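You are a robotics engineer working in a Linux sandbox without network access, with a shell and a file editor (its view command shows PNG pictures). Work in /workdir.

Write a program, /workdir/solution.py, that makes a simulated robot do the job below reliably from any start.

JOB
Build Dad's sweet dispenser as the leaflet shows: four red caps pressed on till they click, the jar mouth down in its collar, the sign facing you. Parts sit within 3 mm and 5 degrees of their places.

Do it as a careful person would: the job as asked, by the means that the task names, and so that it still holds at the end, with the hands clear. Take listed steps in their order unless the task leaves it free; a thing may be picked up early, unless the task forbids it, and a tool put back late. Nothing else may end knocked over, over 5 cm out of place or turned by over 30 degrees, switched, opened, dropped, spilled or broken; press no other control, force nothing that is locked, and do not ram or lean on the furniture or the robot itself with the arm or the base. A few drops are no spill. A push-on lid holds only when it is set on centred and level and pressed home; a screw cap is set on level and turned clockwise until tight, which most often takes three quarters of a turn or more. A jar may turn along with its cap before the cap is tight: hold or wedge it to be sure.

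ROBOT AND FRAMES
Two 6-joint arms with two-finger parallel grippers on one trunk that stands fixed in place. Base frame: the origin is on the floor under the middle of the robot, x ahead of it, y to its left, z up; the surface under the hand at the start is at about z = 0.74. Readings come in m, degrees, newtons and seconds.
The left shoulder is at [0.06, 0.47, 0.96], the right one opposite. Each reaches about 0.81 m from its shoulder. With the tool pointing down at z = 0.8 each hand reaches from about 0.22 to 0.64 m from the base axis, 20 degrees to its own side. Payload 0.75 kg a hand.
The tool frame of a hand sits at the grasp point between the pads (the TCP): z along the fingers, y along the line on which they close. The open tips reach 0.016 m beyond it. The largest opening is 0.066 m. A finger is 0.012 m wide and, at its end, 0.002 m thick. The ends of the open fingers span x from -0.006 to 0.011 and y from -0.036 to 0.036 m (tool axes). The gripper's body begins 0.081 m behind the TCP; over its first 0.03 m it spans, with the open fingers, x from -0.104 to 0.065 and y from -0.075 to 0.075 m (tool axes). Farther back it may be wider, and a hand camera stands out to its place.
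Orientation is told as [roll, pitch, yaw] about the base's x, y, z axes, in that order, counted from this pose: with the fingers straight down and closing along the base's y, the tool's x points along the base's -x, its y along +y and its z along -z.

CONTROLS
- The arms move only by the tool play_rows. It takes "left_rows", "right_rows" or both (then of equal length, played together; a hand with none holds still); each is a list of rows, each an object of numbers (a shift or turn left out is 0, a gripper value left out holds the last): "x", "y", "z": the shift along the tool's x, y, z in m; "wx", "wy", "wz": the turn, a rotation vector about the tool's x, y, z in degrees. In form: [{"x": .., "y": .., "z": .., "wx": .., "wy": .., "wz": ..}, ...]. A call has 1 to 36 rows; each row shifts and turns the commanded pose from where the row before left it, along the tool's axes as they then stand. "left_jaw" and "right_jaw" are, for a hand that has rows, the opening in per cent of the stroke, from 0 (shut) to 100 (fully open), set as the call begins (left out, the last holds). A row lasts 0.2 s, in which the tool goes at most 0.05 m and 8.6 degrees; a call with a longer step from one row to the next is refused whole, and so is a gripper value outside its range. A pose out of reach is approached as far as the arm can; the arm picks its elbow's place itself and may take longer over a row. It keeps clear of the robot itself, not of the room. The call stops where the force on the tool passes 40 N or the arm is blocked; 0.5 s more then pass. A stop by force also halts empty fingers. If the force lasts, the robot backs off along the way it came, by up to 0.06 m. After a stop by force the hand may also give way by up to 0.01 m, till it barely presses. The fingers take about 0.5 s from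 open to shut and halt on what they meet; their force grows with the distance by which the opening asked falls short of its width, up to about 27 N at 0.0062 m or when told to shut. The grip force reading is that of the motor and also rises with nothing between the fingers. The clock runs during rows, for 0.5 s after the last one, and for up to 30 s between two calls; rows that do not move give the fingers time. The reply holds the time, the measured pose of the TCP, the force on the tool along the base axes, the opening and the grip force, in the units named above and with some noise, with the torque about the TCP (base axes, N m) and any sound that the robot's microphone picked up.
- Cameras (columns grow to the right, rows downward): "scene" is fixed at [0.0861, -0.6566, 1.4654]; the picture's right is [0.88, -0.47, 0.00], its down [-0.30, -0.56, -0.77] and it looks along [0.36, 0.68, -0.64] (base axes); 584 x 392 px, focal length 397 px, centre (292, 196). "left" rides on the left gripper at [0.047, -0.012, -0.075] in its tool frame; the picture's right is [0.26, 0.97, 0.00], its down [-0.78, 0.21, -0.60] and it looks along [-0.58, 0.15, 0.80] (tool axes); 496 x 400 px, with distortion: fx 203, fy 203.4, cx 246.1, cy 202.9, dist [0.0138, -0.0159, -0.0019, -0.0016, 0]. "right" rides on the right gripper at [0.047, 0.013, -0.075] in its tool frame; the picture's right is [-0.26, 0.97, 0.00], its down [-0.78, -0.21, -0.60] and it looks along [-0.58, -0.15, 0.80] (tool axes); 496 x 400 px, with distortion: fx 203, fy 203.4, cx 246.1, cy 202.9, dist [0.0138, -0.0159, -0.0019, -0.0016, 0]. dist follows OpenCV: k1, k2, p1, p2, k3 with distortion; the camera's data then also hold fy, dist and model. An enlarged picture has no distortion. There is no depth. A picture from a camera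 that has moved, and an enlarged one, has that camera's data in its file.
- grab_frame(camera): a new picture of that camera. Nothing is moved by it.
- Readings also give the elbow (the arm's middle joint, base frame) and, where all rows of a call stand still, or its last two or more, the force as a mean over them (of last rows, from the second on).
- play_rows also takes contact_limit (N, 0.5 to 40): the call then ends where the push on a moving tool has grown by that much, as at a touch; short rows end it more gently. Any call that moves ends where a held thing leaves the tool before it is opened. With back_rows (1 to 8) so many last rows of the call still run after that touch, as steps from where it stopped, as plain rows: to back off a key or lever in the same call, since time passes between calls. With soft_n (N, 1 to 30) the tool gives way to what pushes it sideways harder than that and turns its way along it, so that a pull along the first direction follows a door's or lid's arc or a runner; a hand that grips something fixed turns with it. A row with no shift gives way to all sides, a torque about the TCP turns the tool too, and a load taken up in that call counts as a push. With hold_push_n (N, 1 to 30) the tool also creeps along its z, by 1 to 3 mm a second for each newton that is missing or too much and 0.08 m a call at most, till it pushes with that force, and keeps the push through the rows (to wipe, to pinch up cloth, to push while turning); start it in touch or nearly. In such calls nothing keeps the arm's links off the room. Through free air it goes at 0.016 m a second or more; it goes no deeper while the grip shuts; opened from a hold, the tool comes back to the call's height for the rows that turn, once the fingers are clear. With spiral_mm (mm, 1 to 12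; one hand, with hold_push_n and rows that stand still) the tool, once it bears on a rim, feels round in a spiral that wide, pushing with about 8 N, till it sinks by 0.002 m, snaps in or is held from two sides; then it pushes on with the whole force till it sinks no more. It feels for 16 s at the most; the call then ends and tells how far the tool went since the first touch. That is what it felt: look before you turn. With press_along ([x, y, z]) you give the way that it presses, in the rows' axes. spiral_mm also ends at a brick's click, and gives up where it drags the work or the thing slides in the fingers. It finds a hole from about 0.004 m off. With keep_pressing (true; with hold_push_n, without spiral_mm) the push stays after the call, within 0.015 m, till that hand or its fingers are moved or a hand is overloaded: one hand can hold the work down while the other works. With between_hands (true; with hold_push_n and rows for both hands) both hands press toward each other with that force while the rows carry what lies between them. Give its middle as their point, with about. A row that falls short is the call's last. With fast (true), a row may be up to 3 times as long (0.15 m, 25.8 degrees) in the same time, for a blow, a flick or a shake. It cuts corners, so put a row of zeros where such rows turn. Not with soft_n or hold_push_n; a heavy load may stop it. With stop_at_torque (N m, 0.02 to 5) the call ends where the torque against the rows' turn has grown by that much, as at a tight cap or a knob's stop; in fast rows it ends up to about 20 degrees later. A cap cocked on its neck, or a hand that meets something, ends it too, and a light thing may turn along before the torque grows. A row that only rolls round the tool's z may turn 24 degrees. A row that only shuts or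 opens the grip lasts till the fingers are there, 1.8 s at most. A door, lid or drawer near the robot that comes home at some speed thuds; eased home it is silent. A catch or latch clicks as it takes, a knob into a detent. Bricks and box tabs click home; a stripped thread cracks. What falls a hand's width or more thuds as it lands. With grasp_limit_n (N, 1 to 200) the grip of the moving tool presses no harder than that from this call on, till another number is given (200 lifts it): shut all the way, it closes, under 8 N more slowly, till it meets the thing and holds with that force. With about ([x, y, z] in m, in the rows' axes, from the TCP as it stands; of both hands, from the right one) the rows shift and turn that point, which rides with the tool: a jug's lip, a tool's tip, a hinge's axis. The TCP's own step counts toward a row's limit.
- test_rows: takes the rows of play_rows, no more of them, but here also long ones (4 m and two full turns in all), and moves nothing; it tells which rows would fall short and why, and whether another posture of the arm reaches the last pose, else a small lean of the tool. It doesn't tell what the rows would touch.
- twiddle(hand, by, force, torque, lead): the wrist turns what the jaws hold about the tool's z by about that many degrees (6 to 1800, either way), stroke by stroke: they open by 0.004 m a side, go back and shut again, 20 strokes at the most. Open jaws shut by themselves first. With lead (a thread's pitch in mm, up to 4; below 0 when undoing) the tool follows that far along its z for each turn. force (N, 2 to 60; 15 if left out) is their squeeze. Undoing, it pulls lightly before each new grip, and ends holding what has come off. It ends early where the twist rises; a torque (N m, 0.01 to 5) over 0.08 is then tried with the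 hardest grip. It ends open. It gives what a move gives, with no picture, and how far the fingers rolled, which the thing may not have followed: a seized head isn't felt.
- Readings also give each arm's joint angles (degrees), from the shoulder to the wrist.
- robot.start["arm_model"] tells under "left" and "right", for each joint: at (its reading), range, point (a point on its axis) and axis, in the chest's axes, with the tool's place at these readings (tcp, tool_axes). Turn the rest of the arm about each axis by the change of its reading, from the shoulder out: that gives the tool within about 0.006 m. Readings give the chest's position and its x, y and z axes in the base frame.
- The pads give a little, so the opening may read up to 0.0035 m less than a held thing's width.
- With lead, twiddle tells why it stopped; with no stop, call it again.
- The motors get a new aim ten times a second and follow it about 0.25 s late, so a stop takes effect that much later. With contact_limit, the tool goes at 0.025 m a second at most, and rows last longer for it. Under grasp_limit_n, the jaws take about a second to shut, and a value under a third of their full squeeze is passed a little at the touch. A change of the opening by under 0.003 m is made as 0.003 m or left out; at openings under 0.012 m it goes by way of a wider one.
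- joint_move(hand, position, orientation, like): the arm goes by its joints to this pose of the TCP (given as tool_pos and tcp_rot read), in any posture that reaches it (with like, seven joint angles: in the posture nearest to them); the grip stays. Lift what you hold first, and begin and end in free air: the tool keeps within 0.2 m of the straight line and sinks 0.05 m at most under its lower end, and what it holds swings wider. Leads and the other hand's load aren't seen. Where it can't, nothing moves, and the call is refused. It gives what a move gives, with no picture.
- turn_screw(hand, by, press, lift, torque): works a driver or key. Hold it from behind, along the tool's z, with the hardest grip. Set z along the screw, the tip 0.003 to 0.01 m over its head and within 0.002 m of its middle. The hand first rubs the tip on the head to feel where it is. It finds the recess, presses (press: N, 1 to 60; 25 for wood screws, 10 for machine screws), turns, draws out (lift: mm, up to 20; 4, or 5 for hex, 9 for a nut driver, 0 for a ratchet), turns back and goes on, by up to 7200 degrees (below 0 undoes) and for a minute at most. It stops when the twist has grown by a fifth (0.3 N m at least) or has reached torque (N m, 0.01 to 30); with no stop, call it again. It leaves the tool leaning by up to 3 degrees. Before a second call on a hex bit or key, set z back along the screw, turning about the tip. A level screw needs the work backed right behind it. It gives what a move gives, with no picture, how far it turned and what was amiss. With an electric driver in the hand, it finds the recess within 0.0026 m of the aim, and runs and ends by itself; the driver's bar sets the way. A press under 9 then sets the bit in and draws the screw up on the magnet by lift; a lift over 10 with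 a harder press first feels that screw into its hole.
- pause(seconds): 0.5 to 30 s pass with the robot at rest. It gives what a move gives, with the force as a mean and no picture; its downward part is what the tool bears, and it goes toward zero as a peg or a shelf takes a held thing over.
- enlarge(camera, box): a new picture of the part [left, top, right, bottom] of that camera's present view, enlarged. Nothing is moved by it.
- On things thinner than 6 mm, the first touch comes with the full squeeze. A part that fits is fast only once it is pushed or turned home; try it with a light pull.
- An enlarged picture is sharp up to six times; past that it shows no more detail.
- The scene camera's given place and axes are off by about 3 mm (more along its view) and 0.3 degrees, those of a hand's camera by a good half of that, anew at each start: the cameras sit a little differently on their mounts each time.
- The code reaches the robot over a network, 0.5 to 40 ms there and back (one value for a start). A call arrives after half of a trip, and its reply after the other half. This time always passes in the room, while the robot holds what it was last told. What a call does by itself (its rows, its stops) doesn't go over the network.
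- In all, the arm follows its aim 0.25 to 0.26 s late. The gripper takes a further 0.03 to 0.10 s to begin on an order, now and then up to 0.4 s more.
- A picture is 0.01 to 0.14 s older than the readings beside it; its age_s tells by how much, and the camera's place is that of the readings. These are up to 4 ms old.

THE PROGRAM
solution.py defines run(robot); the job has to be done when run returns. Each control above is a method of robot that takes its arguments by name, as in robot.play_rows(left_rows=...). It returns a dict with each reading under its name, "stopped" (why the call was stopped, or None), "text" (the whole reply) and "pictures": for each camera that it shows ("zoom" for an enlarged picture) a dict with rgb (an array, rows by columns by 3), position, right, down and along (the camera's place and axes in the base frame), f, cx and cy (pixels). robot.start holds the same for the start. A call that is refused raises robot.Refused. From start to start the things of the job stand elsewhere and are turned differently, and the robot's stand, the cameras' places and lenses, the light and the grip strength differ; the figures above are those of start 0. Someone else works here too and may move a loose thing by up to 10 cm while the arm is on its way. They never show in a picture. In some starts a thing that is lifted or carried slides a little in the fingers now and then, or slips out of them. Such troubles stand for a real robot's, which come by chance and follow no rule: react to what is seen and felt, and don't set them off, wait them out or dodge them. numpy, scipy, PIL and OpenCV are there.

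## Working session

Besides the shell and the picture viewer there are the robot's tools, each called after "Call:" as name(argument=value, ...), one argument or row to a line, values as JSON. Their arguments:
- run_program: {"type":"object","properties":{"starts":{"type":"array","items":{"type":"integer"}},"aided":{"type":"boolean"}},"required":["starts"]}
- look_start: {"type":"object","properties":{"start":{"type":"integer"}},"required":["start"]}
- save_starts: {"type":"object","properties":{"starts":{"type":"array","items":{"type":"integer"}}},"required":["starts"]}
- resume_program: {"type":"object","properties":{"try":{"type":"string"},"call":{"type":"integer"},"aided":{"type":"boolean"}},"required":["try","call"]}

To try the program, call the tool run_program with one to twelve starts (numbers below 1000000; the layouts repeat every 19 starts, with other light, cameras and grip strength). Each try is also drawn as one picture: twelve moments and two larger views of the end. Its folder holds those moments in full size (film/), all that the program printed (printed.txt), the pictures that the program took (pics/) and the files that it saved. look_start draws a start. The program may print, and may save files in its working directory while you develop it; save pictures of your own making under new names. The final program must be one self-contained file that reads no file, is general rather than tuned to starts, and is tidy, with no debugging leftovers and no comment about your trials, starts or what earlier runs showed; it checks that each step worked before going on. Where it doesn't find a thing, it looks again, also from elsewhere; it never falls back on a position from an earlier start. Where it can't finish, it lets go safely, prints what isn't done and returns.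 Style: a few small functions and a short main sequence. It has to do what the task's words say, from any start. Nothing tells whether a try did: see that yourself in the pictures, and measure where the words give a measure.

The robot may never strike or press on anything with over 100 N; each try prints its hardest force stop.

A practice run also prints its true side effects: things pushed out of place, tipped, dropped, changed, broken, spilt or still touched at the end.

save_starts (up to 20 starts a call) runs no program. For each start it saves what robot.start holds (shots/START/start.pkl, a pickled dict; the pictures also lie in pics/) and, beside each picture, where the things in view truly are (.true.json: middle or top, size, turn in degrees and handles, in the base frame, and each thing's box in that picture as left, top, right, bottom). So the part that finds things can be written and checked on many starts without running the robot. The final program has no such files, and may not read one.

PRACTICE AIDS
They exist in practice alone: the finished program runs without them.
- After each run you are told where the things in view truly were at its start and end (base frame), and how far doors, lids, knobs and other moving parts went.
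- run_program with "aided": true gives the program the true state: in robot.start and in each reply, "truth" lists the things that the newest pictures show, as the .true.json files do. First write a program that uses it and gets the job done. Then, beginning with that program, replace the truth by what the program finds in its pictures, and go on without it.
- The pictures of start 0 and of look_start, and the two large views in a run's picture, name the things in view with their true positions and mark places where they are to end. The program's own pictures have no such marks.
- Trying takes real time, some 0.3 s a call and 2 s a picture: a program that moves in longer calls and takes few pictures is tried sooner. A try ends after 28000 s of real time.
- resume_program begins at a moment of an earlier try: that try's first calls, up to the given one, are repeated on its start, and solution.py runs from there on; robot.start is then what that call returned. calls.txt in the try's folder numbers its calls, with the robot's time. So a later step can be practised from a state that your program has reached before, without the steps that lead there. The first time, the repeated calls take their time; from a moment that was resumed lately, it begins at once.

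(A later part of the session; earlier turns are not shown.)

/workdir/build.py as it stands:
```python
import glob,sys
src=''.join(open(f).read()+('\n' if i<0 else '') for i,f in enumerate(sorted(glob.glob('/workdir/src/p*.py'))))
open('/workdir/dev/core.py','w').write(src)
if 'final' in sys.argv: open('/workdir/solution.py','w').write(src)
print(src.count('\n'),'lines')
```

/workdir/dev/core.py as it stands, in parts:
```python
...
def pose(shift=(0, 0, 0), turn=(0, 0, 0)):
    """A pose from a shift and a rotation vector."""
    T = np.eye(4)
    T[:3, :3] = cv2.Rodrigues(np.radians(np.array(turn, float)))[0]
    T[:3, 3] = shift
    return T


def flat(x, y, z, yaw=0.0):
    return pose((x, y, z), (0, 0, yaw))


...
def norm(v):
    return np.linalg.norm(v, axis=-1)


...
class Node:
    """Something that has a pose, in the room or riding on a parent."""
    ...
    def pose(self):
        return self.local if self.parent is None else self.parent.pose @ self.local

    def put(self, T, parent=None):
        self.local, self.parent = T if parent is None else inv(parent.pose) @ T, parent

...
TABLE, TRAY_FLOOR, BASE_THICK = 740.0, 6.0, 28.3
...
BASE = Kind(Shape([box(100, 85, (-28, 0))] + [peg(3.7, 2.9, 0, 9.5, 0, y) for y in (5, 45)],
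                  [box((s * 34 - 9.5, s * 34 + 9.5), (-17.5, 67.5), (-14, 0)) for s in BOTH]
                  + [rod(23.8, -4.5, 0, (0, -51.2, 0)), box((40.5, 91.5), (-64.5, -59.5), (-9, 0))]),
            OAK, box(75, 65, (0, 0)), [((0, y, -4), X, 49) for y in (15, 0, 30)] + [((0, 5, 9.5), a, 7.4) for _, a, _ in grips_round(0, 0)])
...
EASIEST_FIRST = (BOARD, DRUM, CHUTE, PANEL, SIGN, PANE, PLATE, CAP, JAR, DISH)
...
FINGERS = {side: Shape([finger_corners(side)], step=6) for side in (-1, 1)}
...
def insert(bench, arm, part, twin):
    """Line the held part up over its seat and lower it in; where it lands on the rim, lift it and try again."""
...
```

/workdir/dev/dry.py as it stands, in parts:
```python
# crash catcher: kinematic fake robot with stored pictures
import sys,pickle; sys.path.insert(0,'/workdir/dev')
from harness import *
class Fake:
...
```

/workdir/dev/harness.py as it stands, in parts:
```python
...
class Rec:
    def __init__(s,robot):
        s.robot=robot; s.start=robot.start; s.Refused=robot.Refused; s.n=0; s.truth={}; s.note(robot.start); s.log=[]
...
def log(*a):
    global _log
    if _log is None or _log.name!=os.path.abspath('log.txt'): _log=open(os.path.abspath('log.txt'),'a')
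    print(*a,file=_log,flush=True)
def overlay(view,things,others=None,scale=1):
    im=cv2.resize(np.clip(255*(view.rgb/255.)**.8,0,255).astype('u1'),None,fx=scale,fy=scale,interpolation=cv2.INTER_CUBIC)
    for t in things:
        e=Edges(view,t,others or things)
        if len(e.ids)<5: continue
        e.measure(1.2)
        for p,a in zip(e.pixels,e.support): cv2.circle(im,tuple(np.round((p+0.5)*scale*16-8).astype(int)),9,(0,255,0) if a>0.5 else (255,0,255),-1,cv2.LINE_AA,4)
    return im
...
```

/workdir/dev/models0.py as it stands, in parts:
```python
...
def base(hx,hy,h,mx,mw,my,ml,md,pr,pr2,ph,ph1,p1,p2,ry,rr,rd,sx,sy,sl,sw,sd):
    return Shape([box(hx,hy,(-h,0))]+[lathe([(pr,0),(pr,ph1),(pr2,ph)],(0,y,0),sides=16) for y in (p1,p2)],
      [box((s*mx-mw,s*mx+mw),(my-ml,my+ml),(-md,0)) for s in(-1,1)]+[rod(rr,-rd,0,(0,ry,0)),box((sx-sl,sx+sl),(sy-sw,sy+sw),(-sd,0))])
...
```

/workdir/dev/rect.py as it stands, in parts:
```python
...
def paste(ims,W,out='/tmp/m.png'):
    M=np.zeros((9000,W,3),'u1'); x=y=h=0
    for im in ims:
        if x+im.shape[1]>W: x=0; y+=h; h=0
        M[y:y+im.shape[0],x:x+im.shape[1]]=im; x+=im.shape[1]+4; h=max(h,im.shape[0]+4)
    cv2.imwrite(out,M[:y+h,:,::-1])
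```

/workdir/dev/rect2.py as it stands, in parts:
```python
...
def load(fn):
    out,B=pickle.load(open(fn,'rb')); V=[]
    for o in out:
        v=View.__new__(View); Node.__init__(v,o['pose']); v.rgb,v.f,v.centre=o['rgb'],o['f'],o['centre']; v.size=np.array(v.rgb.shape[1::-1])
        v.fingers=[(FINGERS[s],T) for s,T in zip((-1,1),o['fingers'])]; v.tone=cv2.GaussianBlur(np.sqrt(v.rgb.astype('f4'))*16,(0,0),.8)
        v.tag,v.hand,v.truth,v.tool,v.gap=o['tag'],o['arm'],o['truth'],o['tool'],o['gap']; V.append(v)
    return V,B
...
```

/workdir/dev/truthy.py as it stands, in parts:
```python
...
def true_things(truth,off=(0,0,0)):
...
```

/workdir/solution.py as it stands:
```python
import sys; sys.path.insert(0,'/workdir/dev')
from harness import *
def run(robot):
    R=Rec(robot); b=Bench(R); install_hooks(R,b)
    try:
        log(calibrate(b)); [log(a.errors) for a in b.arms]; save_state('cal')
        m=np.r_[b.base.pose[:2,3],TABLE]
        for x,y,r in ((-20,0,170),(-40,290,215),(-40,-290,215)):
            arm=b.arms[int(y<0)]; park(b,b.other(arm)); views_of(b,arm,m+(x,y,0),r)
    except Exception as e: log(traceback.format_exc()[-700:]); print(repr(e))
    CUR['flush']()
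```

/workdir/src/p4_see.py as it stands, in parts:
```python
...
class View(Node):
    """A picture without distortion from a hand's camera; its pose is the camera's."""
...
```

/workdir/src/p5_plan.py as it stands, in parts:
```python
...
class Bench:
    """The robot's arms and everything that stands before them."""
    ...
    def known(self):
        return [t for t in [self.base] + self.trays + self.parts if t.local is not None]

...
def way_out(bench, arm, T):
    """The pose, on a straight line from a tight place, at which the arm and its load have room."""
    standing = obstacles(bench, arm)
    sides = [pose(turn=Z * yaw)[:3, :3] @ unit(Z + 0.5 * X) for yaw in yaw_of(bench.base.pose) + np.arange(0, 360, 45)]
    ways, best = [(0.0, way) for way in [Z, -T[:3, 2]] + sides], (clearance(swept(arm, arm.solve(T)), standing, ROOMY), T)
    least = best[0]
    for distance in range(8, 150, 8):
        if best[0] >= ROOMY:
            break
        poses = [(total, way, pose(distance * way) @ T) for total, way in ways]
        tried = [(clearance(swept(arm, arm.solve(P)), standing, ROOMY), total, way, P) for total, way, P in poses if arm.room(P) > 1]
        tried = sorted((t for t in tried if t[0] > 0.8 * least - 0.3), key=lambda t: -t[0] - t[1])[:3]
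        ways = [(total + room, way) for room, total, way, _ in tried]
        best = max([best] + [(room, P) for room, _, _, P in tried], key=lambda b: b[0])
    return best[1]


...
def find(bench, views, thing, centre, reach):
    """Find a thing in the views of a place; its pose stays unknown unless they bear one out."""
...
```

Call:
run_program(
  starts=[0,5,10,14,25,26],
  aided=true,
)

```text
start 0: the program ran to its end; ended at 0 s after 0 calls; force stops 0; side effects: none; picture: runs/017_start0/film.png
truly, at the start (base frame, m): oak dispenser base middle [0.556, 0.034, 0.759], turned -95.0 degrees; sweet chute middle [0.545, 0.225, 0.765], turned -90.0 degrees; grooved side board middle [0.545, 0.34, 0.816], turned -90.0 degrees; grooved side board middle [0.545, 0.41, 0.816], turned -90.0 degrees; dosing drum middle [0.399, 0.257, 0.773], turned -90.0 degrees; dispenser panel middle [0.57, -0.27, 0.78], turned -91.0 degrees; acrylic pane middle [0.567, -0.362, 0.78], turned -91.0 degrees; collared top plate middle [0.385, -0.237, 0.759], turned -4.0 degrees; upturned glass jar middle [0.375, -0.371, 0.793], turned 89.0 degrees; sweet dish middle [0.382, 0.488, 0.749], turned -94.0 degrees; chalkboard sign middle [0.572, -0.178, 0.773], turned -91.0 degrees; dowel cap middle [0.502, -0.16, 0.754], turned -91.0 degrees; dowel cap middle [0.457, -0.304, 0.754], turned 67.0 degrees; dowel cap middle [0.501, -0.22, 0.754], turned -91.0 degrees; dowel cap middle [0.476, -0.352, 0.754], turned 119.0 degrees; woodwork tray middle [0.475, 0.31, 0.759], turned -90.0 degrees
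truly, at the end (base frame, m): oak dispenser base middle [0.556, 0.034, 0.759], turned -95.0 degrees; sweet chute middle [0.545, 0.225, 0.765], turned -90.0 degrees; grooved side board middle [0.545, 0.34, 0.816], turned -90.0 degrees; grooved side board middle [0.545, 0.41, 0.816], turned -90.0 degrees; dosing drum middle [0.399, 0.257, 0.773], turned -90.0 degrees; dispenser panel middle [0.57, -0.27, 0.78], turned -91.0 degrees; acrylic pane middle [0.567, -0.362, 0.78], turned -91.0 degrees; collared top plate middle [0.385, -0.237, 0.759], turned -4.0 degrees; upturned glass jar middle [0.375, -0.371, 0.793], turned 89.0 degrees; sweet dish middle [0.382, 0.488, 0.749], turned -94.0 degrees; chalkboard sign middle [0.572, -0.178, 0.773], turned -91.0 degrees; dowel cap middle [0.502, -0.16, 0.754], turned -91.0 degrees; dowel cap middle [0.457, -0.304, 0.754], turned 67.0 degrees; dowel cap middle [0.501, -0.22, 0.754], turned -91.0 degrees; dowel cap middle [0.476, -0.352, 0.754], turned 119.0 degrees; woodwork tray middle [0.475, 0.31, 0.759], turned -90.0 degrees
TypeError("'NoneType' object is not subscriptable")

start 5: the program ran to its end; ended at 0 s after 0 calls; force stops 0; side effects: none; picture: runs/017_start5/film.png
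truly, at the start (base frame, m): oak dispenser base middle [0.511, -0.135, 0.759], turned -77.0 degrees; sweet chute middle [0.545, 0.075, 0.765], turned -90.0 degrees; grooved side board middle [0.545, 0.19, 0.816], turned -90.0 degrees; grooved side board middle [0.545, 0.26, 0.816], turned -90.0 degrees; dosing drum middle [0.399, 0.107, 0.773], turned -90.0 degrees; dispenser panel middle [0.58, -0.42, 0.78], turned -90.0 degrees; acrylic pane middle [0.58, -0.512, 0.78], turned -90.0 degrees; collared top plate middle [0.4, -0.34, 0.759], turned -90.0 degrees; upturned glass jar middle [0.389, -0.537, 0.793], turned 179.0 degrees; sweet dish middle [0.44, 0.276, 0.755], turned -158.0 degrees; chalkboard sign middle [0.58, -0.328, 0.773], turned -90.0 degrees; dowel cap middle [0.51, -0.312, 0.754], turned -90.0 degrees; dowel cap middle [0.51, -0.492, 0.754], turned -90.0 degrees; dowel cap middle [0.51, -0.372, 0.754], turned -90.0 degrees; dowel cap middle [0.505, -0.453, 0.754], turned -23.0 degrees; fittings tray middle [0.475, -0.42, 0.751], turned -90.0 degrees
truly, at the end (base frame, m): oak dispenser base middle [0.511, -0.135, 0.759], turned -77.0 degrees; sweet chute middle [0.545, 0.075, 0.765], turned -90.0 degrees; grooved side board middle [0.545, 0.19, 0.816], turned -90.0 degrees; grooved side board middle [0.545, 0.26, 0.816], turned -90.0 degrees; dosing drum middle [0.399, 0.107, 0.773], turned -90.0 degrees; dispenser panel middle [0.58, -0.42, 0.78], turned -90.0 degrees; acrylic pane middle [0.58, -0.512, 0.78], turned -90.0 degrees; collared top plate middle [0.4, -0.34, 0.759], turned -90.0 degrees; upturned glass jar middle [0.389, -0.537, 0.793], turned 179.0 degrees; sweet dish middle [0.44, 0.276, 0.755], turned -158.0 degrees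; chalkboard sign middle [0.58, -0.328, 0.773], turned -90.0 degrees; dowel cap middle [0.51, -0.312, 0.754], turned -90.0 degrees; dowel cap middle [0.51, -0.492, 0.754], turned -90.0 degrees; dowel cap middle [0.51, -0.372, 0.754], turned -90.0 degrees; dowel cap middle [0.505, -0.453, 0.754], turned -23.0 degrees; fittings tray middle [0.475, -0.42, 0.751], turned -90.0 degrees
TypeError("'NoneType' object is not subscriptable")

start 10: the program ran to its end; ended at 0 s after 0 calls; force stops 0; side effects: none; picture: runs/017_start10/film.png
truly, at the start (base frame, m): oak dispenser base middle [0.604, -0.049, 0.759], turned -93.0 degrees; sweet chute middle [0.598, 0.178, 0.765], turned -88.0 degrees; grooved side board middle [0.595, 0.293, 0.816], turned -88.0 degrees; grooved side board middle [0.593, 0.363, 0.816], turned -88.0 degrees; dosing drum middle [0.451, 0.207, 0.773], turned -88.0 degrees; dispenser panel middle [0.63, -0.32, 0.78], turned -90.0 degrees; acrylic pane middle [0.63, -0.412, 0.78], turned -90.0 degrees; collared top plate middle [0.45, -0.24, 0.759], turned -90.0 degrees; upturned glass jar middle [0.454, -0.411, 0.793], turned 96.0 degrees; sweet dish middle [0.453, 0.324, 0.755], turned -139.0 degrees; chalkboard sign middle [0.63, -0.228, 0.773], turned -90.0 degrees; dowel cap middle [0.56, -0.212, 0.754], turned -90.0 degrees; dowel cap middle [0.486, -0.32, 0.754], turned -112.0 degrees; dowel cap middle [0.56, -0.272, 0.754], turned -90.0 degrees; dowel cap middle [0.523, -0.356, 0.754], turned 116.0 degrees; woodwork tray middle [0.525, 0.261, 0.759], turned -88.0 degrees
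truly, at the end (base frame, m): oak dispenser base middle [0.604, -0.049, 0.759], turned -93.0 degrees; sweet chute middle [0.598, 0.178, 0.765], turned -88.0 degrees; grooved side board middle [0.595, 0.293, 0.816], turned -88.0 degrees; grooved side board middle [0.593, 0.363, 0.816], turned -88.0 degrees; dosing drum middle [0.451, 0.207, 0.773], turned -88.0 degrees; dispenser panel middle [0.63, -0.32, 0.78], turned -90.0 degrees; acrylic pane middle [0.63, -0.412, 0.78], turned -90.0 degrees; collared top plate middle [0.45, -0.24, 0.759], turned -90.0 degrees; upturned glass jar middle [0.454, -0.411, 0.793], turned 96.0 degrees; sweet dish middle [0.453, 0.324, 0.755], turned -139.0 degrees; chalkboard sign middle [0.63, -0.228, 0.773], turned -90.0 degrees; dowel cap middle [0.56, -0.212, 0.754], turned -90.0 degrees; dowel cap middle [0.486, -0.32, 0.754], turned -112.0 degrees; dowel cap middle [0.56, -0.272, 0.754], turned -90.0 degrees; dowel cap middle [0.523, -0.356, 0.754], turned 116.0 degrees; woodwork tray middle [0.525, 0.261, 0.759], turned -88.0 degrees
TypeError("'NoneType' object is not subscriptable")

start 14: the program ran to its end; ended at 0 s after 0 calls; force stops 0; side effects: none; picture: runs/017_start14/film.png
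truly, at the start (base frame, m): oak dispenser base middle [0.414, -0.008, 0.759], turned -171.0 degrees; sweet chute middle [0.447, 0.175, 0.765], turned -89.0 degrees; grooved side board middle [0.446, 0.29, 0.816], turned -89.0 degrees; grooved side board middle [0.446, 0.36, 0.816], turned -89.0 degrees; dosing drum middle [0.301, 0.207, 0.773], turned -89.0 degrees; dispenser panel middle [0.48, -0.32, 0.78], turned -90.0 degrees; acrylic pane middle [0.48, -0.412, 0.78], turned -90.0 degrees; collared top plate middle [0.3, -0.24, 0.759], turned -90.0 degrees; upturned glass jar middle [0.314, -0.44, 0.793], turned 1.0 degrees; sweet dish middle [0.288, 0.329, 0.755], turned 9.0 degrees; chalkboard sign middle [0.48, -0.228, 0.773], turned -90.0 degrees; dowel cap middle [0.41, -0.212, 0.754], turned -90.0 degrees; dowel cap middle [0.376, -0.392, 0.754], turned -113.0 degrees; dowel cap middle [0.41, -0.272, 0.754], turned -90.0 degrees; dowel cap middle [0.372, -0.329, 0.754], turned 36.0 degrees; woodwork tray middle [0.377, 0.26, 0.759], turned -89.0 degrees
truly, at the end (base frame, m): oak dispenser base middle [0.414, -0.008, 0.759], turned -171.0 degrees; sweet chute middle [0.447, 0.175, 0.765], turned -89.0 degrees; grooved side board middle [0.446, 0.29, 0.816], turned -89.0 degrees; grooved side board middle [0.446, 0.36, 0.816], turned -89.0 degrees; dosing drum middle [0.301, 0.207, 0.773], turned -89.0 degrees; dispenser panel middle [0.48, -0.32, 0.78], turned -90.0 degrees; acrylic pane middle [0.48, -0.412, 0.78], turned -90.0 degrees; collared top plate middle [0.3, -0.24, 0.759], turned -90.0 degrees; upturned glass jar middle [0.314, -0.44, 0.793], turned 1.0 degrees; sweet dish middle [0.288, 0.329, 0.755], turned 9.0 degrees; chalkboard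 sign middle [0.48, -0.228, 0.773], turned -90.0 degrees; dowel cap middle [0.41, -0.212, 0.754], turned -90.0 degrees; dowel cap middle [0.376, -0.392, 0.754], turned -113.0 degrees; dowel cap middle [0.41, -0.272, 0.754], turned -90.0 degrees; dowel cap middle [0.372, -0.329, 0.754], turned 36.0 degrees; woodwork tray middle [0.377, 0.26, 0.759], turned -89.0 degrees
TypeError("'NoneType' object is not subscriptable")

start 25: the program ran to its end; ended at 0 s after 0 calls; force stops 0; side effects: none; picture: runs/017_start25/film.png
truly, at the start (base frame, m): oak dispenser base middle [0.484, 0.076, 0.759], turned -87.0 degrees; sweet chute middle [0.495, 0.275, 0.765], turned -90.0 degrees; grooved side board middle [0.495, 0.39, 0.816], turned -90.0 degrees; grooved side board middle [0.495, 0.46, 0.816], turned -90.0 degrees; dosing drum middle [0.349, 0.307, 0.773], turned -90.0 degrees; dispenser panel middle [0.53, -0.22, 0.78], turned -90.0 degrees; acrylic pane middle [0.53, -0.312, 0.78], turned -90.0 degrees; collared top plate middle [0.35, -0.14, 0.759], turned -90.0 degrees; upturned glass jar middle [0.308, -0.236, 0.793], turned 68.0 degrees; sweet dish middle [0.35, 0.455, 0.755], turned -90.0 degrees; chalkboard sign middle [0.53, -0.128, 0.773], turned -90.0 degrees; dowel cap middle [0.46, -0.112, 0.754], turned -90.0 degrees; dowel cap middle [0.403, -0.216, 0.754], turned -48.0 degrees; dowel cap middle [0.46, -0.172, 0.754], turned -90.0 degrees; dowel cap middle [0.406, -0.292, 0.754], turned -173.0 degrees; woodwork tray middle [0.425, 0.36, 0.759], turned -90.0 degrees
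truly, at the end (base frame, m): oak dispenser base middle [0.484, 0.076, 0.759], turned -87.0 degrees; sweet chute middle [0.495, 0.275, 0.765], turned -90.0 degrees; grooved side board middle [0.495, 0.39, 0.816], turned -90.0 degrees; grooved side board middle [0.495, 0.46, 0.816], turned -90.0 degrees; dosing drum middle [0.349, 0.307, 0.773], turned -90.0 degrees; dispenser panel middle [0.53, -0.22, 0.78], turned -90.0 degrees; acrylic pane middle [0.53, -0.312, 0.78], turned -90.0 degrees; collared top plate middle [0.35, -0.14, 0.759], turned -90.0 degrees; upturned glass jar middle [0.308, -0.236, 0.793], turned 68.0 degrees; sweet dish middle [0.35, 0.455, 0.755], turned -90.0 degrees; chalkboard sign middle [0.53, -0.128, 0.773], turned -90.0 degrees; dowel cap middle [0.46, -0.112, 0.754], turned -90.0 degrees; dowel cap middle [0.403, -0.216, 0.754], turned -48.0 degrees; dowel cap middle [0.46, -0.172, 0.754], turned -90.0 degrees; dowel cap middle [0.406, -0.292, 0.754], turned -173.0 degrees; woodwork tray middle [0.425, 0.36, 0.759], turned -90.0 degrees
TypeError("'NoneType' object is not subscriptable")

start 26: the program ran to its end; ended at 0 s after 0 calls; force stops 0; side effects: none; picture: runs/017_start26/film.png
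truly, at the start (base frame, m): oak dispenser base middle [0.426, -0.079, 0.759], turned -95.0 degrees; sweet chute middle [0.452, 0.13, 0.765], turned -89.0 degrees; grooved side board middle [0.45, 0.245, 0.816], turned -89.0 degrees; grooved side board middle [0.448, 0.315, 0.816], turned -89.0 degrees; dosing drum middle [0.306, 0.16, 0.773], turned -89.0 degrees; dispenser panel middle [0.48, -0.37, 0.78], turned -90.0 degrees; acrylic pane middle [0.48, -0.462, 0.78], turned -90.0 degrees; collared top plate middle [0.3, -0.29, 0.759], turned -90.0 degrees; upturned glass jar middle [0.286, -0.485, 0.793], turned 28.0 degrees; sweet dish middle [0.327, 0.321, 0.755], turned -107.0 degrees; chalkboard sign middle [0.48, -0.278, 0.773], turned -90.0 degrees; dowel cap middle [0.41, -0.262, 0.754], turned -90.0 degrees; dowel cap middle [0.336, -0.367, 0.754], turned 124.0 degrees; dowel cap middle [0.41, -0.322, 0.754], turned -90.0 degrees; dowel cap middle [0.337, -0.427, 0.754], turned -82.0 degrees; woodwork tray middle [0.38, 0.214, 0.759], turned -89.0 degrees
truly, at the end (base frame, m): oak dispenser base middle [0.426, -0.079, 0.759], turned -95.0 degrees; sweet chute middle [0.452, 0.13, 0.765], turned -89.0 degrees; grooved side board middle [0.45, 0.245, 0.816], turned -89.0 degrees; grooved side board middle [0.448, 0.315, 0.816], turned -89.0 degrees; dosing drum middle [0.306, 0.16, 0.773], turned -89.0 degrees; dispenser panel middle [0.48, -0.37, 0.78], turned -90.0 degrees; acrylic pane middle [0.48, -0.462, 0.78], turned -90.0 degrees; collared top plate middle [0.3, -0.29, 0.759], turned -90.0 degrees; upturned glass jar middle [0.286, -0.485, 0.793], turned 28.0 degrees; sweet dish middle [0.327, 0.321, 0.755], turned -107.0 degrees; chalkboard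 sign middle [0.48, -0.278, 0.773], turned -90.0 degrees; dowel cap middle [0.41, -0.262, 0.754], turned -90.0 degrees; dowel cap middle [0.336, -0.367, 0.754], turned 124.0 degrees; dowel cap middle [0.41, -0.322, 0.754], turned -90.0 degrees; dowel cap middle [0.337, -0.427, 0.754], turned -82.0 degrees; woodwork tray middle [0.38, 0.214, 0.759], turned -89.0 degrees
TypeError("'NoneType' object is not subscriptable")
```

```bash
cd /workdir && sed -i 's/for yaw in yaw_of(bench.base.pose) + np.arange(0, 360, 45)\]/for yaw in range(0, 360, 45)]/' src/p5_plan.py && python3 build.py && cat > dev/drysol.py <<'E'
# runs solution.py's run() on the fake robot with best_fit stubbed, to catch crashes before using the simulator
import sys,os; sys.path.insert(0,'/workdir/dev'); sys.path.insert(0,'/workdir'); os.makedirs('/tmp/dry',exist_ok=True); os.chdir('/tmp/dry'); open('log.txt','w')
from dry import *
import solution
F=Fake(1); F.r['text']=''
bf=core.best_fit; core.best_fit=lambda v,t,*a,**k:(t.put(flat(553,0,768.3,-90)) if t.kind is BASE and t.local is None else 0,.9)[1]
core.fit=lambda views,things,loose,others=(),*a,**k:{t:.9 for t in things}
solution.run(F); os.system('tail -12 log.txt')
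E
python3 dev/drysol.py
```

```text
1408 lines
[0. 0. 0. 0. 0. 0. 0. 0. 0. 0. 0. 0. 0. 0.]
[0. 0. 0. 0. 0. 0. 0. 0. 0. 0. 0. 0. 0. 0. 0. 0. 0. 0.]
[0. 0. 0. 0. 0. 0. 0. 0. 0. 0. 0. 0. 0. 0. 0. 0. 0. 0.]
== state cal call 34 time 0.0 0.0 cpu 8
```

Call:
run_program(
  starts=[0,5,10,14],
  aided=true,
)

```text
start 0: the program ran to its end; ended at 100 s after 55 calls; force stops 0; side effects: none; picture: runs/018_start0/film.png
truly, at the start (base frame, m): oak dispenser base middle [0.556, 0.034, 0.759], turned -95.0 degrees; sweet chute middle [0.545, 0.225, 0.765], turned -90.0 degrees; grooved side board middle [0.545, 0.34, 0.816], turned -90.0 degrees; grooved side board middle [0.545, 0.41, 0.816], turned -90.0 degrees; dosing drum middle [0.399, 0.257, 0.773], turned -90.0 degrees; dispenser panel middle [0.57, -0.27, 0.78], turned -91.0 degrees; acrylic pane middle [0.567, -0.362, 0.78], turned -91.0 degrees; collared top plate middle [0.385, -0.237, 0.759], turned -4.0 degrees; upturned glass jar middle [0.375, -0.371, 0.793], turned 89.0 degrees; sweet dish middle [0.382, 0.488, 0.749], turned -94.0 degrees; chalkboard sign middle [0.572, -0.178, 0.773], turned -91.0 degrees; dowel cap middle [0.502, -0.16, 0.754], turned -91.0 degrees; dowel cap middle [0.457, -0.304, 0.754], turned 67.0 degrees; dowel cap middle [0.501, -0.22, 0.754], turned -91.0 degrees; dowel cap middle [0.476, -0.352, 0.754], turned 119.0 degrees; woodwork tray middle [0.475, 0.31, 0.759], turned -90.0 degrees
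truly, at the end (base frame, m): oak dispenser base middle [0.556, 0.034, 0.759], turned -95.0 degrees; sweet chute middle [0.545, 0.225, 0.765], turned -90.0 degrees; grooved side board middle [0.545, 0.34, 0.816], turned -90.0 degrees; grooved side board middle [0.545, 0.41, 0.816], turned -90.0 degrees; dosing drum middle [0.399, 0.257, 0.773], turned -90.0 degrees; dispenser panel middle [0.57, -0.27, 0.78], turned -91.0 degrees; acrylic pane middle [0.567, -0.362, 0.78], turned -91.0 degrees; collared top plate middle [0.385, -0.237, 0.759], turned -4.0 degrees; upturned glass jar middle [0.375, -0.371, 0.793], turned 89.0 degrees; sweet dish middle [0.382, 0.488, 0.749], turned -94.0 degrees; chalkboard sign middle [0.572, -0.178, 0.773], turned -91.0 degrees; dowel cap middle [0.502, -0.16, 0.754], turned -91.0 degrees; dowel cap middle [0.457, -0.304, 0.754], turned 67.0 degrees; dowel cap middle [0.501, -0.22, 0.754], turned -91.0 degrees; dowel cap middle [0.476, -0.352, 0.754], turned 119.0 degrees; fittings tray middle [0.465, -0.267, 0.751], turned -91.0 degrees

start 5: the program ran to its end; ended at 103 s after 55 calls; force stops 0; side effects: none; picture: runs/018_start5/film.png
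truly, at the start (base frame, m): oak dispenser base middle [0.511, -0.135, 0.759], turned -77.0 degrees; sweet chute middle [0.545, 0.075, 0.765], turned -90.0 degrees; grooved side board middle [0.545, 0.19, 0.816], turned -90.0 degrees; grooved side board middle [0.545, 0.26, 0.816], turned -90.0 degrees; dosing drum middle [0.399, 0.107, 0.773], turned -90.0 degrees; dispenser panel middle [0.58, -0.42, 0.78], turned -90.0 degrees; acrylic pane middle [0.58, -0.512, 0.78], turned -90.0 degrees; collared top plate middle [0.4, -0.34, 0.759], turned -90.0 degrees; upturned glass jar middle [0.389, -0.537, 0.793], turned 179.0 degrees; sweet dish middle [0.44, 0.276, 0.755], turned -158.0 degrees; chalkboard sign middle [0.58, -0.328, 0.773], turned -90.0 degrees; dowel cap middle [0.51, -0.312, 0.754], turned -90.0 degrees; dowel cap middle [0.51, -0.492, 0.754], turned -90.0 degrees; dowel cap middle [0.51, -0.372, 0.754], turned -90.0 degrees; dowel cap middle [0.505, -0.453, 0.754], turned -23.0 degrees; fittings tray middle [0.475, -0.42, 0.751], turned -90.0 degrees
truly, at the end (base frame, m): oak dispenser base middle [0.511, -0.135, 0.759], turned -77.0 degrees; sweet chute middle [0.545, 0.075, 0.765], turned -90.0 degrees; grooved side board middle [0.545, 0.19, 0.816], turned -90.0 degrees; grooved side board middle [0.545, 0.26, 0.816], turned -90.0 degrees; dosing drum middle [0.399, 0.107, 0.773], turned -90.0 degrees; dispenser panel middle [0.58, -0.42, 0.78], turned -90.0 degrees; acrylic pane middle [0.58, -0.512, 0.78], turned -90.0 degrees; collared top plate middle [0.4, -0.34, 0.759], turned -90.0 degrees; upturned glass jar middle [0.389, -0.537, 0.793], turned 179.0 degrees; sweet dish middle [0.44, 0.276, 0.755], turned -158.0 degrees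; chalkboard sign middle [0.58, -0.328, 0.773], turned -90.0 degrees; dowel cap middle [0.51, -0.312, 0.754], turned -90.0 degrees; dowel cap middle [0.51, -0.492, 0.754], turned -90.0 degrees; dowel cap middle [0.51, -0.372, 0.754], turned -90.0 degrees; dowel cap middle [0.505, -0.453, 0.754], turned -23.0 degrees; fittings tray middle [0.475, -0.42, 0.751], turned -90.0 degrees

start 10: the program ran to its end; ended at 101 s after 57 calls; force stops 0; side effects: none; picture: runs/018_start10/film.png
truly, at the start (base frame, m): oak dispenser base middle [0.604, -0.049, 0.759], turned -93.0 degrees; sweet chute middle [0.598, 0.178, 0.765], turned -88.0 degrees; grooved side board middle [0.595, 0.293, 0.816], turned -88.0 degrees; grooved side board middle [0.593, 0.363, 0.816], turned -88.0 degrees; dosing drum middle [0.451, 0.207, 0.773], turned -88.0 degrees; dispenser panel middle [0.63, -0.32, 0.78], turned -90.0 degrees; acrylic pane middle [0.63, -0.412, 0.78], turned -90.0 degrees; collared top plate middle [0.45, -0.24, 0.759], turned -90.0 degrees; upturned glass jar middle [0.454, -0.411, 0.793], turned 96.0 degrees; sweet dish middle [0.453, 0.324, 0.755], turned -139.0 degrees; chalkboard sign middle [0.63, -0.228, 0.773], turned -90.0 degrees; dowel cap middle [0.56, -0.212, 0.754], turned -90.0 degrees; dowel cap middle [0.486, -0.32, 0.754], turned -112.0 degrees; dowel cap middle [0.56, -0.272, 0.754], turned -90.0 degrees; dowel cap middle [0.523, -0.356, 0.754], turned 116.0 degrees; woodwork tray middle [0.525, 0.261, 0.759], turned -88.0 degrees
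truly, at the end (base frame, m): oak dispenser base middle [0.604, -0.049, 0.759], turned -93.0 degrees; sweet chute middle [0.598, 0.178, 0.765], turned -88.0 degrees; grooved side board middle [0.595, 0.293, 0.816], turned -88.0 degrees; grooved side board middle [0.593, 0.363, 0.816], turned -88.0 degrees; dosing drum middle [0.451, 0.207, 0.773], turned -88.0 degrees; dispenser panel middle [0.63, -0.32, 0.78], turned -90.0 degrees; acrylic pane middle [0.63, -0.412, 0.78], turned -90.0 degrees; collared top plate middle [0.45, -0.24, 0.759], turned -90.0 degrees; upturned glass jar middle [0.454, -0.411, 0.793], turned 96.0 degrees; sweet dish middle [0.453, 0.324, 0.755], turned -139.0 degrees; chalkboard sign middle [0.63, -0.228, 0.773], turned -90.0 degrees; dowel cap middle [0.56, -0.212, 0.754], turned -90.0 degrees; dowel cap middle [0.486, -0.32, 0.754], turned -112.0 degrees; dowel cap middle [0.56, -0.272, 0.754], turned -90.0 degrees; dowel cap middle [0.523, -0.356, 0.754], turned 116.0 degrees; fittings tray middle [0.525, -0.32, 0.751], turned -90.0 degrees

start 14: the program ran to its end; ended at 99 s after 53 calls; force stops 0; side effects: none; picture: runs/018_start14/film.png
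truly, at the start (base frame, m): oak dispenser base middle [0.414, -0.008, 0.759], turned -171.0 degrees; sweet chute middle [0.447, 0.175, 0.765], turned -89.0 degrees; grooved side board middle [0.446, 0.29, 0.816], turned -89.0 degrees; grooved side board middle [0.446, 0.36, 0.816], turned -89.0 degrees; dosing drum middle [0.301, 0.207, 0.773], turned -89.0 degrees; dispenser panel middle [0.48, -0.32, 0.78], turned -90.0 degrees; acrylic pane middle [0.48, -0.412, 0.78], turned -90.0 degrees; collared top plate middle [0.3, -0.24, 0.759], turned -90.0 degrees; upturned glass jar middle [0.314, -0.44, 0.793], turned 1.0 degrees; sweet dish middle [0.288, 0.329, 0.755], turned 9.0 degrees; chalkboard sign middle [0.48, -0.228, 0.773], turned -90.0 degrees; dowel cap middle [0.41, -0.212, 0.754], turned -90.0 degrees; dowel cap middle [0.376, -0.392, 0.754], turned -113.0 degrees; dowel cap middle [0.41, -0.272, 0.754], turned -90.0 degrees; dowel cap middle [0.372, -0.329, 0.754], turned 36.0 degrees; woodwork tray middle [0.377, 0.26, 0.759], turned -89.0 degrees
truly, at the end (base frame, m): oak dispenser base middle [0.414, -0.008, 0.759], turned -171.0 degrees; sweet chute middle [0.447, 0.175, 0.765], turned -89.0 degrees; grooved side board middle [0.446, 0.29, 0.816], turned -89.0 degrees; grooved side board middle [0.446, 0.36, 0.816], turned -89.0 degrees; dosing drum middle [0.301, 0.207, 0.773], turned -89.0 degrees; dispenser panel middle [0.48, -0.32, 0.78], turned -90.0 degrees; acrylic pane middle [0.48, -0.412, 0.78], turned -90.0 degrees; collared top plate middle [0.3, -0.24, 0.759], turned -90.0 degrees; upturned glass jar middle [0.314, -0.44, 0.793], turned 1.0 degrees; sweet dish middle [0.288, 0.329, 0.755], turned 9.0 degrees; chalkboard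 sign middle [0.48, -0.228, 0.773], turned -90.0 degrees; dowel cap middle [0.41, -0.212, 0.754], turned -90.0 degrees; dowel cap middle [0.376, -0.392, 0.754], turned -113.0 degrees; dowel cap middle [0.41, -0.272, 0.754], turned -90.0 degrees; dowel cap middle [0.372, -0.329, 0.754], turned 36.0 degrees; fittings tray middle [0.375, -0.32, 0.751], turned -90.0 degrees
```

```bash
cd /workdir && for s in 0 5 10 14; do cat runs/018_start$s/log.txt | cut -c1-160; done; cat > dev/lv.py <<'E'
import pickle,sys,glob; sys.path.insert(0,'/workdir/dev')
from harness import *
from truthy import true_things
from rect2 import rectify
from rect import paste
def lv(fn):
    o=pickle.load(open(fn,'rb')); v=View.__new__(View); Node.__init__(v,o['pose']); v.rgb,v.f,v.centre=o['rgb'],o['f'],o['centre']; v.size=np.array(v.rgb.shape[1::-1])
    v.fingers=[(FINGERS[s],T) for s,T in zip((-1,1),o['fingers'])]; v.tone=cv2.GaussianBlur(np.sqrt(v.rgb.astype('f4'))*16,(0,0),.8)
    v.logs=np.log(cv2.GaussianBlur(v.rgb.astype(np.float32),(0,0),1.5)+6)
    v.tag,v.hand,v.truth,v.tool,v.gap,v.prior,v.post,v.load=[o[k] for k in('tag','arm','truth','tool','gap','prior','post','load')]; return v
E
cat > dev/findtest.py <<'E'
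from lv import *
from dry import Fake
np.set_printoptions(precision=1)
for run in sys.argv[1:]:
    V=[lv(f) for f in sorted(glob.glob(f'/workdir/runs/{run}/v/*.pkl'))[-9:]]
    b=Bench(Fake(1)); b.base.put(V[0].prior['base']); m=np.r_[b.base.pose[:2,3],TABLE]; t0=time.time()
    tr={}
    for v in V:
        for t in true_things(v.truth): tr[t.name,tuple(t.pose[:2,3].round(-1))]=t
    def nt(*a):
        th=[t for t in [b.base]+b.trays+b.parts if t.name==a[1]][0]
        d=min([norm(t.pose[:2,3]-a[3][:2]) for t in tr.values() if t.kind is th.kind]+[999]) if a[3] is not False else -1
        if d>=0: print('%s %s d%.0f;'%(a[1][:2]+a[1][-1],a[2],d),end=' ')
    core.note=nt
    loose=[p for kind in EASIEST_FIRST for p in b.parts if p.kind is kind]; missing=[b.base]+b.trays+loose
    for k,(x,y,r,large) in enumerate(((-20,0,170,[b.base]),(-40,290,215,b.trays[:1]),(-40,-290,215,b.trays[1:]))):
        print('\n  place',k,end=' ')
        for t in [t for t in missing if t in large or t in loose]:
            before=t.last=t.local
            if find(b,V[3*k:3*k+3],t,m+(x,y,0),r): missing.remove(t)
            else: t.local=before
    print('\n',run,'missing',[t.name for t in missing],'%.0fs'%(time.time()-t0))
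    paste([overlay(v,b.known()) for v in V],3)
E
cd dev; grep -n "def paste" -A8 rect.py; python3 findtest.py 018_start0
```

```text
[1.4 0.6 1.4 1.5 2.  0.9 1.4 0.7 0.6 1.4 0.7 0.9 2.2 1. ]
[-0.2 -0.2 -0.5  2.7  1.9 -1.9 -0.2 -0.7  0.3  0.2  0.1 -0.   0.1 -0.3  1.7  0.4  0.7 -0. ]
[ 0.2  0.5 -0.7  0.9 -1.3 -0.9  2.3 -1.4 -1.3 -0.   0.2 -0.  -0.1  0.3  5.5 -0.1  0.3  0. ]
== state cal call 36 time 38.0 66.3 cpu 14
[1.7 1.7 3.6 2.1 0.8 2.5 2.6 2.1 1.3 3.  2.3 1.8 1.  3. ]
[-1.4 -0.3 -0.7  4.1 -1.3 -3.1  2.4 -1.5 -2.7 -0.   0.1 -0.  -1.7 -0.5  1.6  0.6  0.8 -0.1]
[-0.5 -0.3 -1.1  0.6  2.1 -0.6  0.1  0.9 -0.2  0.   0.3 -0.   1.7  0.5  1.3 -0.5  0.9 -0. ]
== state cal call 36 time 36.8 68.9 cpu 15
[1.8 0.9 2.2 1.3 0.7 2.6 0.6 0.5 0.7 0.6 1.4 0.4 1.7 1.1]
[-0.  -0.6  0.3 -0.6  0.7 -1.1  2.  -0.9  0.8 -0.   0.  -0.   0.3 -0.7  4.4  0.2  0.7 -0. ]
[ 0.3 -0.1 -0.2 -2.   1.5 -1.7 -1.2 -0.1 -0.5  0.1 -0.1 -0.  -0.3  0.7  2.4 -0.1  0.7  0. ]
== state cal call 38 time 37.1 67.1 cpu 14
[1.  1.3 1.  1.6 1.2 0.5 1.2 0.9 2.3 1.7 1.7 0.7 0.7 1.3]
[-0.1 -0.  -0.5  0.2 -2.1 -0.3 -0.4  1.1 -0.4  0.  -0.1 -0.  -0.8  0.6  1.5  0.3  0.5 -0. ]
[-0.8 -0.2 -0.6  1.9 -0.9 -0.4  0.8 -0.2 -1.6 -0.1 -0.1 -0.   0.8 -0.6  0.2 -0.4  0.2 -0. ]
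== state cal call 34 time 36.5 64.6 cpu 12
22:def paste(ims,W,out='/tmp/m.png'):
23-    M=np.zeros((9000,W,3),'u1'); x=y=h=0
24-    for im in ims:
25-        if x+im.shape[1]>W: x=0; y+=h; h=0
26-        M[y:y+im.shape[0],x:x+im.shape[1]]=im; x+=im.shape[1]+4; h=max(h,im.shape[0]+4)
27-    cv2.imwrite(out,M[:y+h,:,::-1])

  place 0 bae 0.97 d7; rid 0.52 d453; led 0.52 d453; drm 0.43 d424; che 0.40 d200; bal 0.50 d480; sin 0.49 d297; ace 0.59 d327; toe 0.48 d338; jar 0.36 d437; dih 0.58 d667; 
  place 1 woy 0.82 d7; rid 0.88 d7; led 0.85 d8; drm 0.93 d7; che 0.98 d8; bal 0.29 d494; sin 0.79 d460; ace 0.48 d522; toe 0.32 d728; jar 0.44 d661; dih 0.53 d422; 
  place 2 fiy 0.91 d7; bal 0.82 d7; ace 0.83 d9; toe 0.93 d7; ca1 0.87 d7; ca2 0.86 d8; ca3 0.85 d7; ca4 0.81 d7; jar 0.88 d6; dih 0.70 d730; 
 018_start0 missing [] 66sTraceback (most recent call last):
  File "/workdir/dev/findtest.py", line 23, in <module>
    paste([overlay(v,b.known()) for v in V],3)
    ~~~~~^^^^^^^^^^^^^^^^^^^^^^^^^^^^^^^^^^^^^
  File "/workdir/dev/rect.py", line 26, in paste
    M[y:y+im.shape[0],x:x+im.shape[1]]=im; x+=im.shape[1]+4; h=max(h,im.shape[0]+4)
    ~^^^^^^^^^^^^^^^^^^^^^^^^^^^^^^^^^
ValueError: could not broadcast input array from shape (394,496,3) into shape (394,3,3)
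```

```bash
cd /workdir/dev && python3 - <<'E'
from lv import *
V=[lv(f) for f in sorted(glob.glob(f'/workdir/runs/018_start0/v/*.pkl'))[-9:]]
paste([cv2.resize(v.rgb,None,fx=.8,fy=.8,interpolation=cv2.INTER_AREA) for v in V],1210)
E
```

```text
(no output)
```

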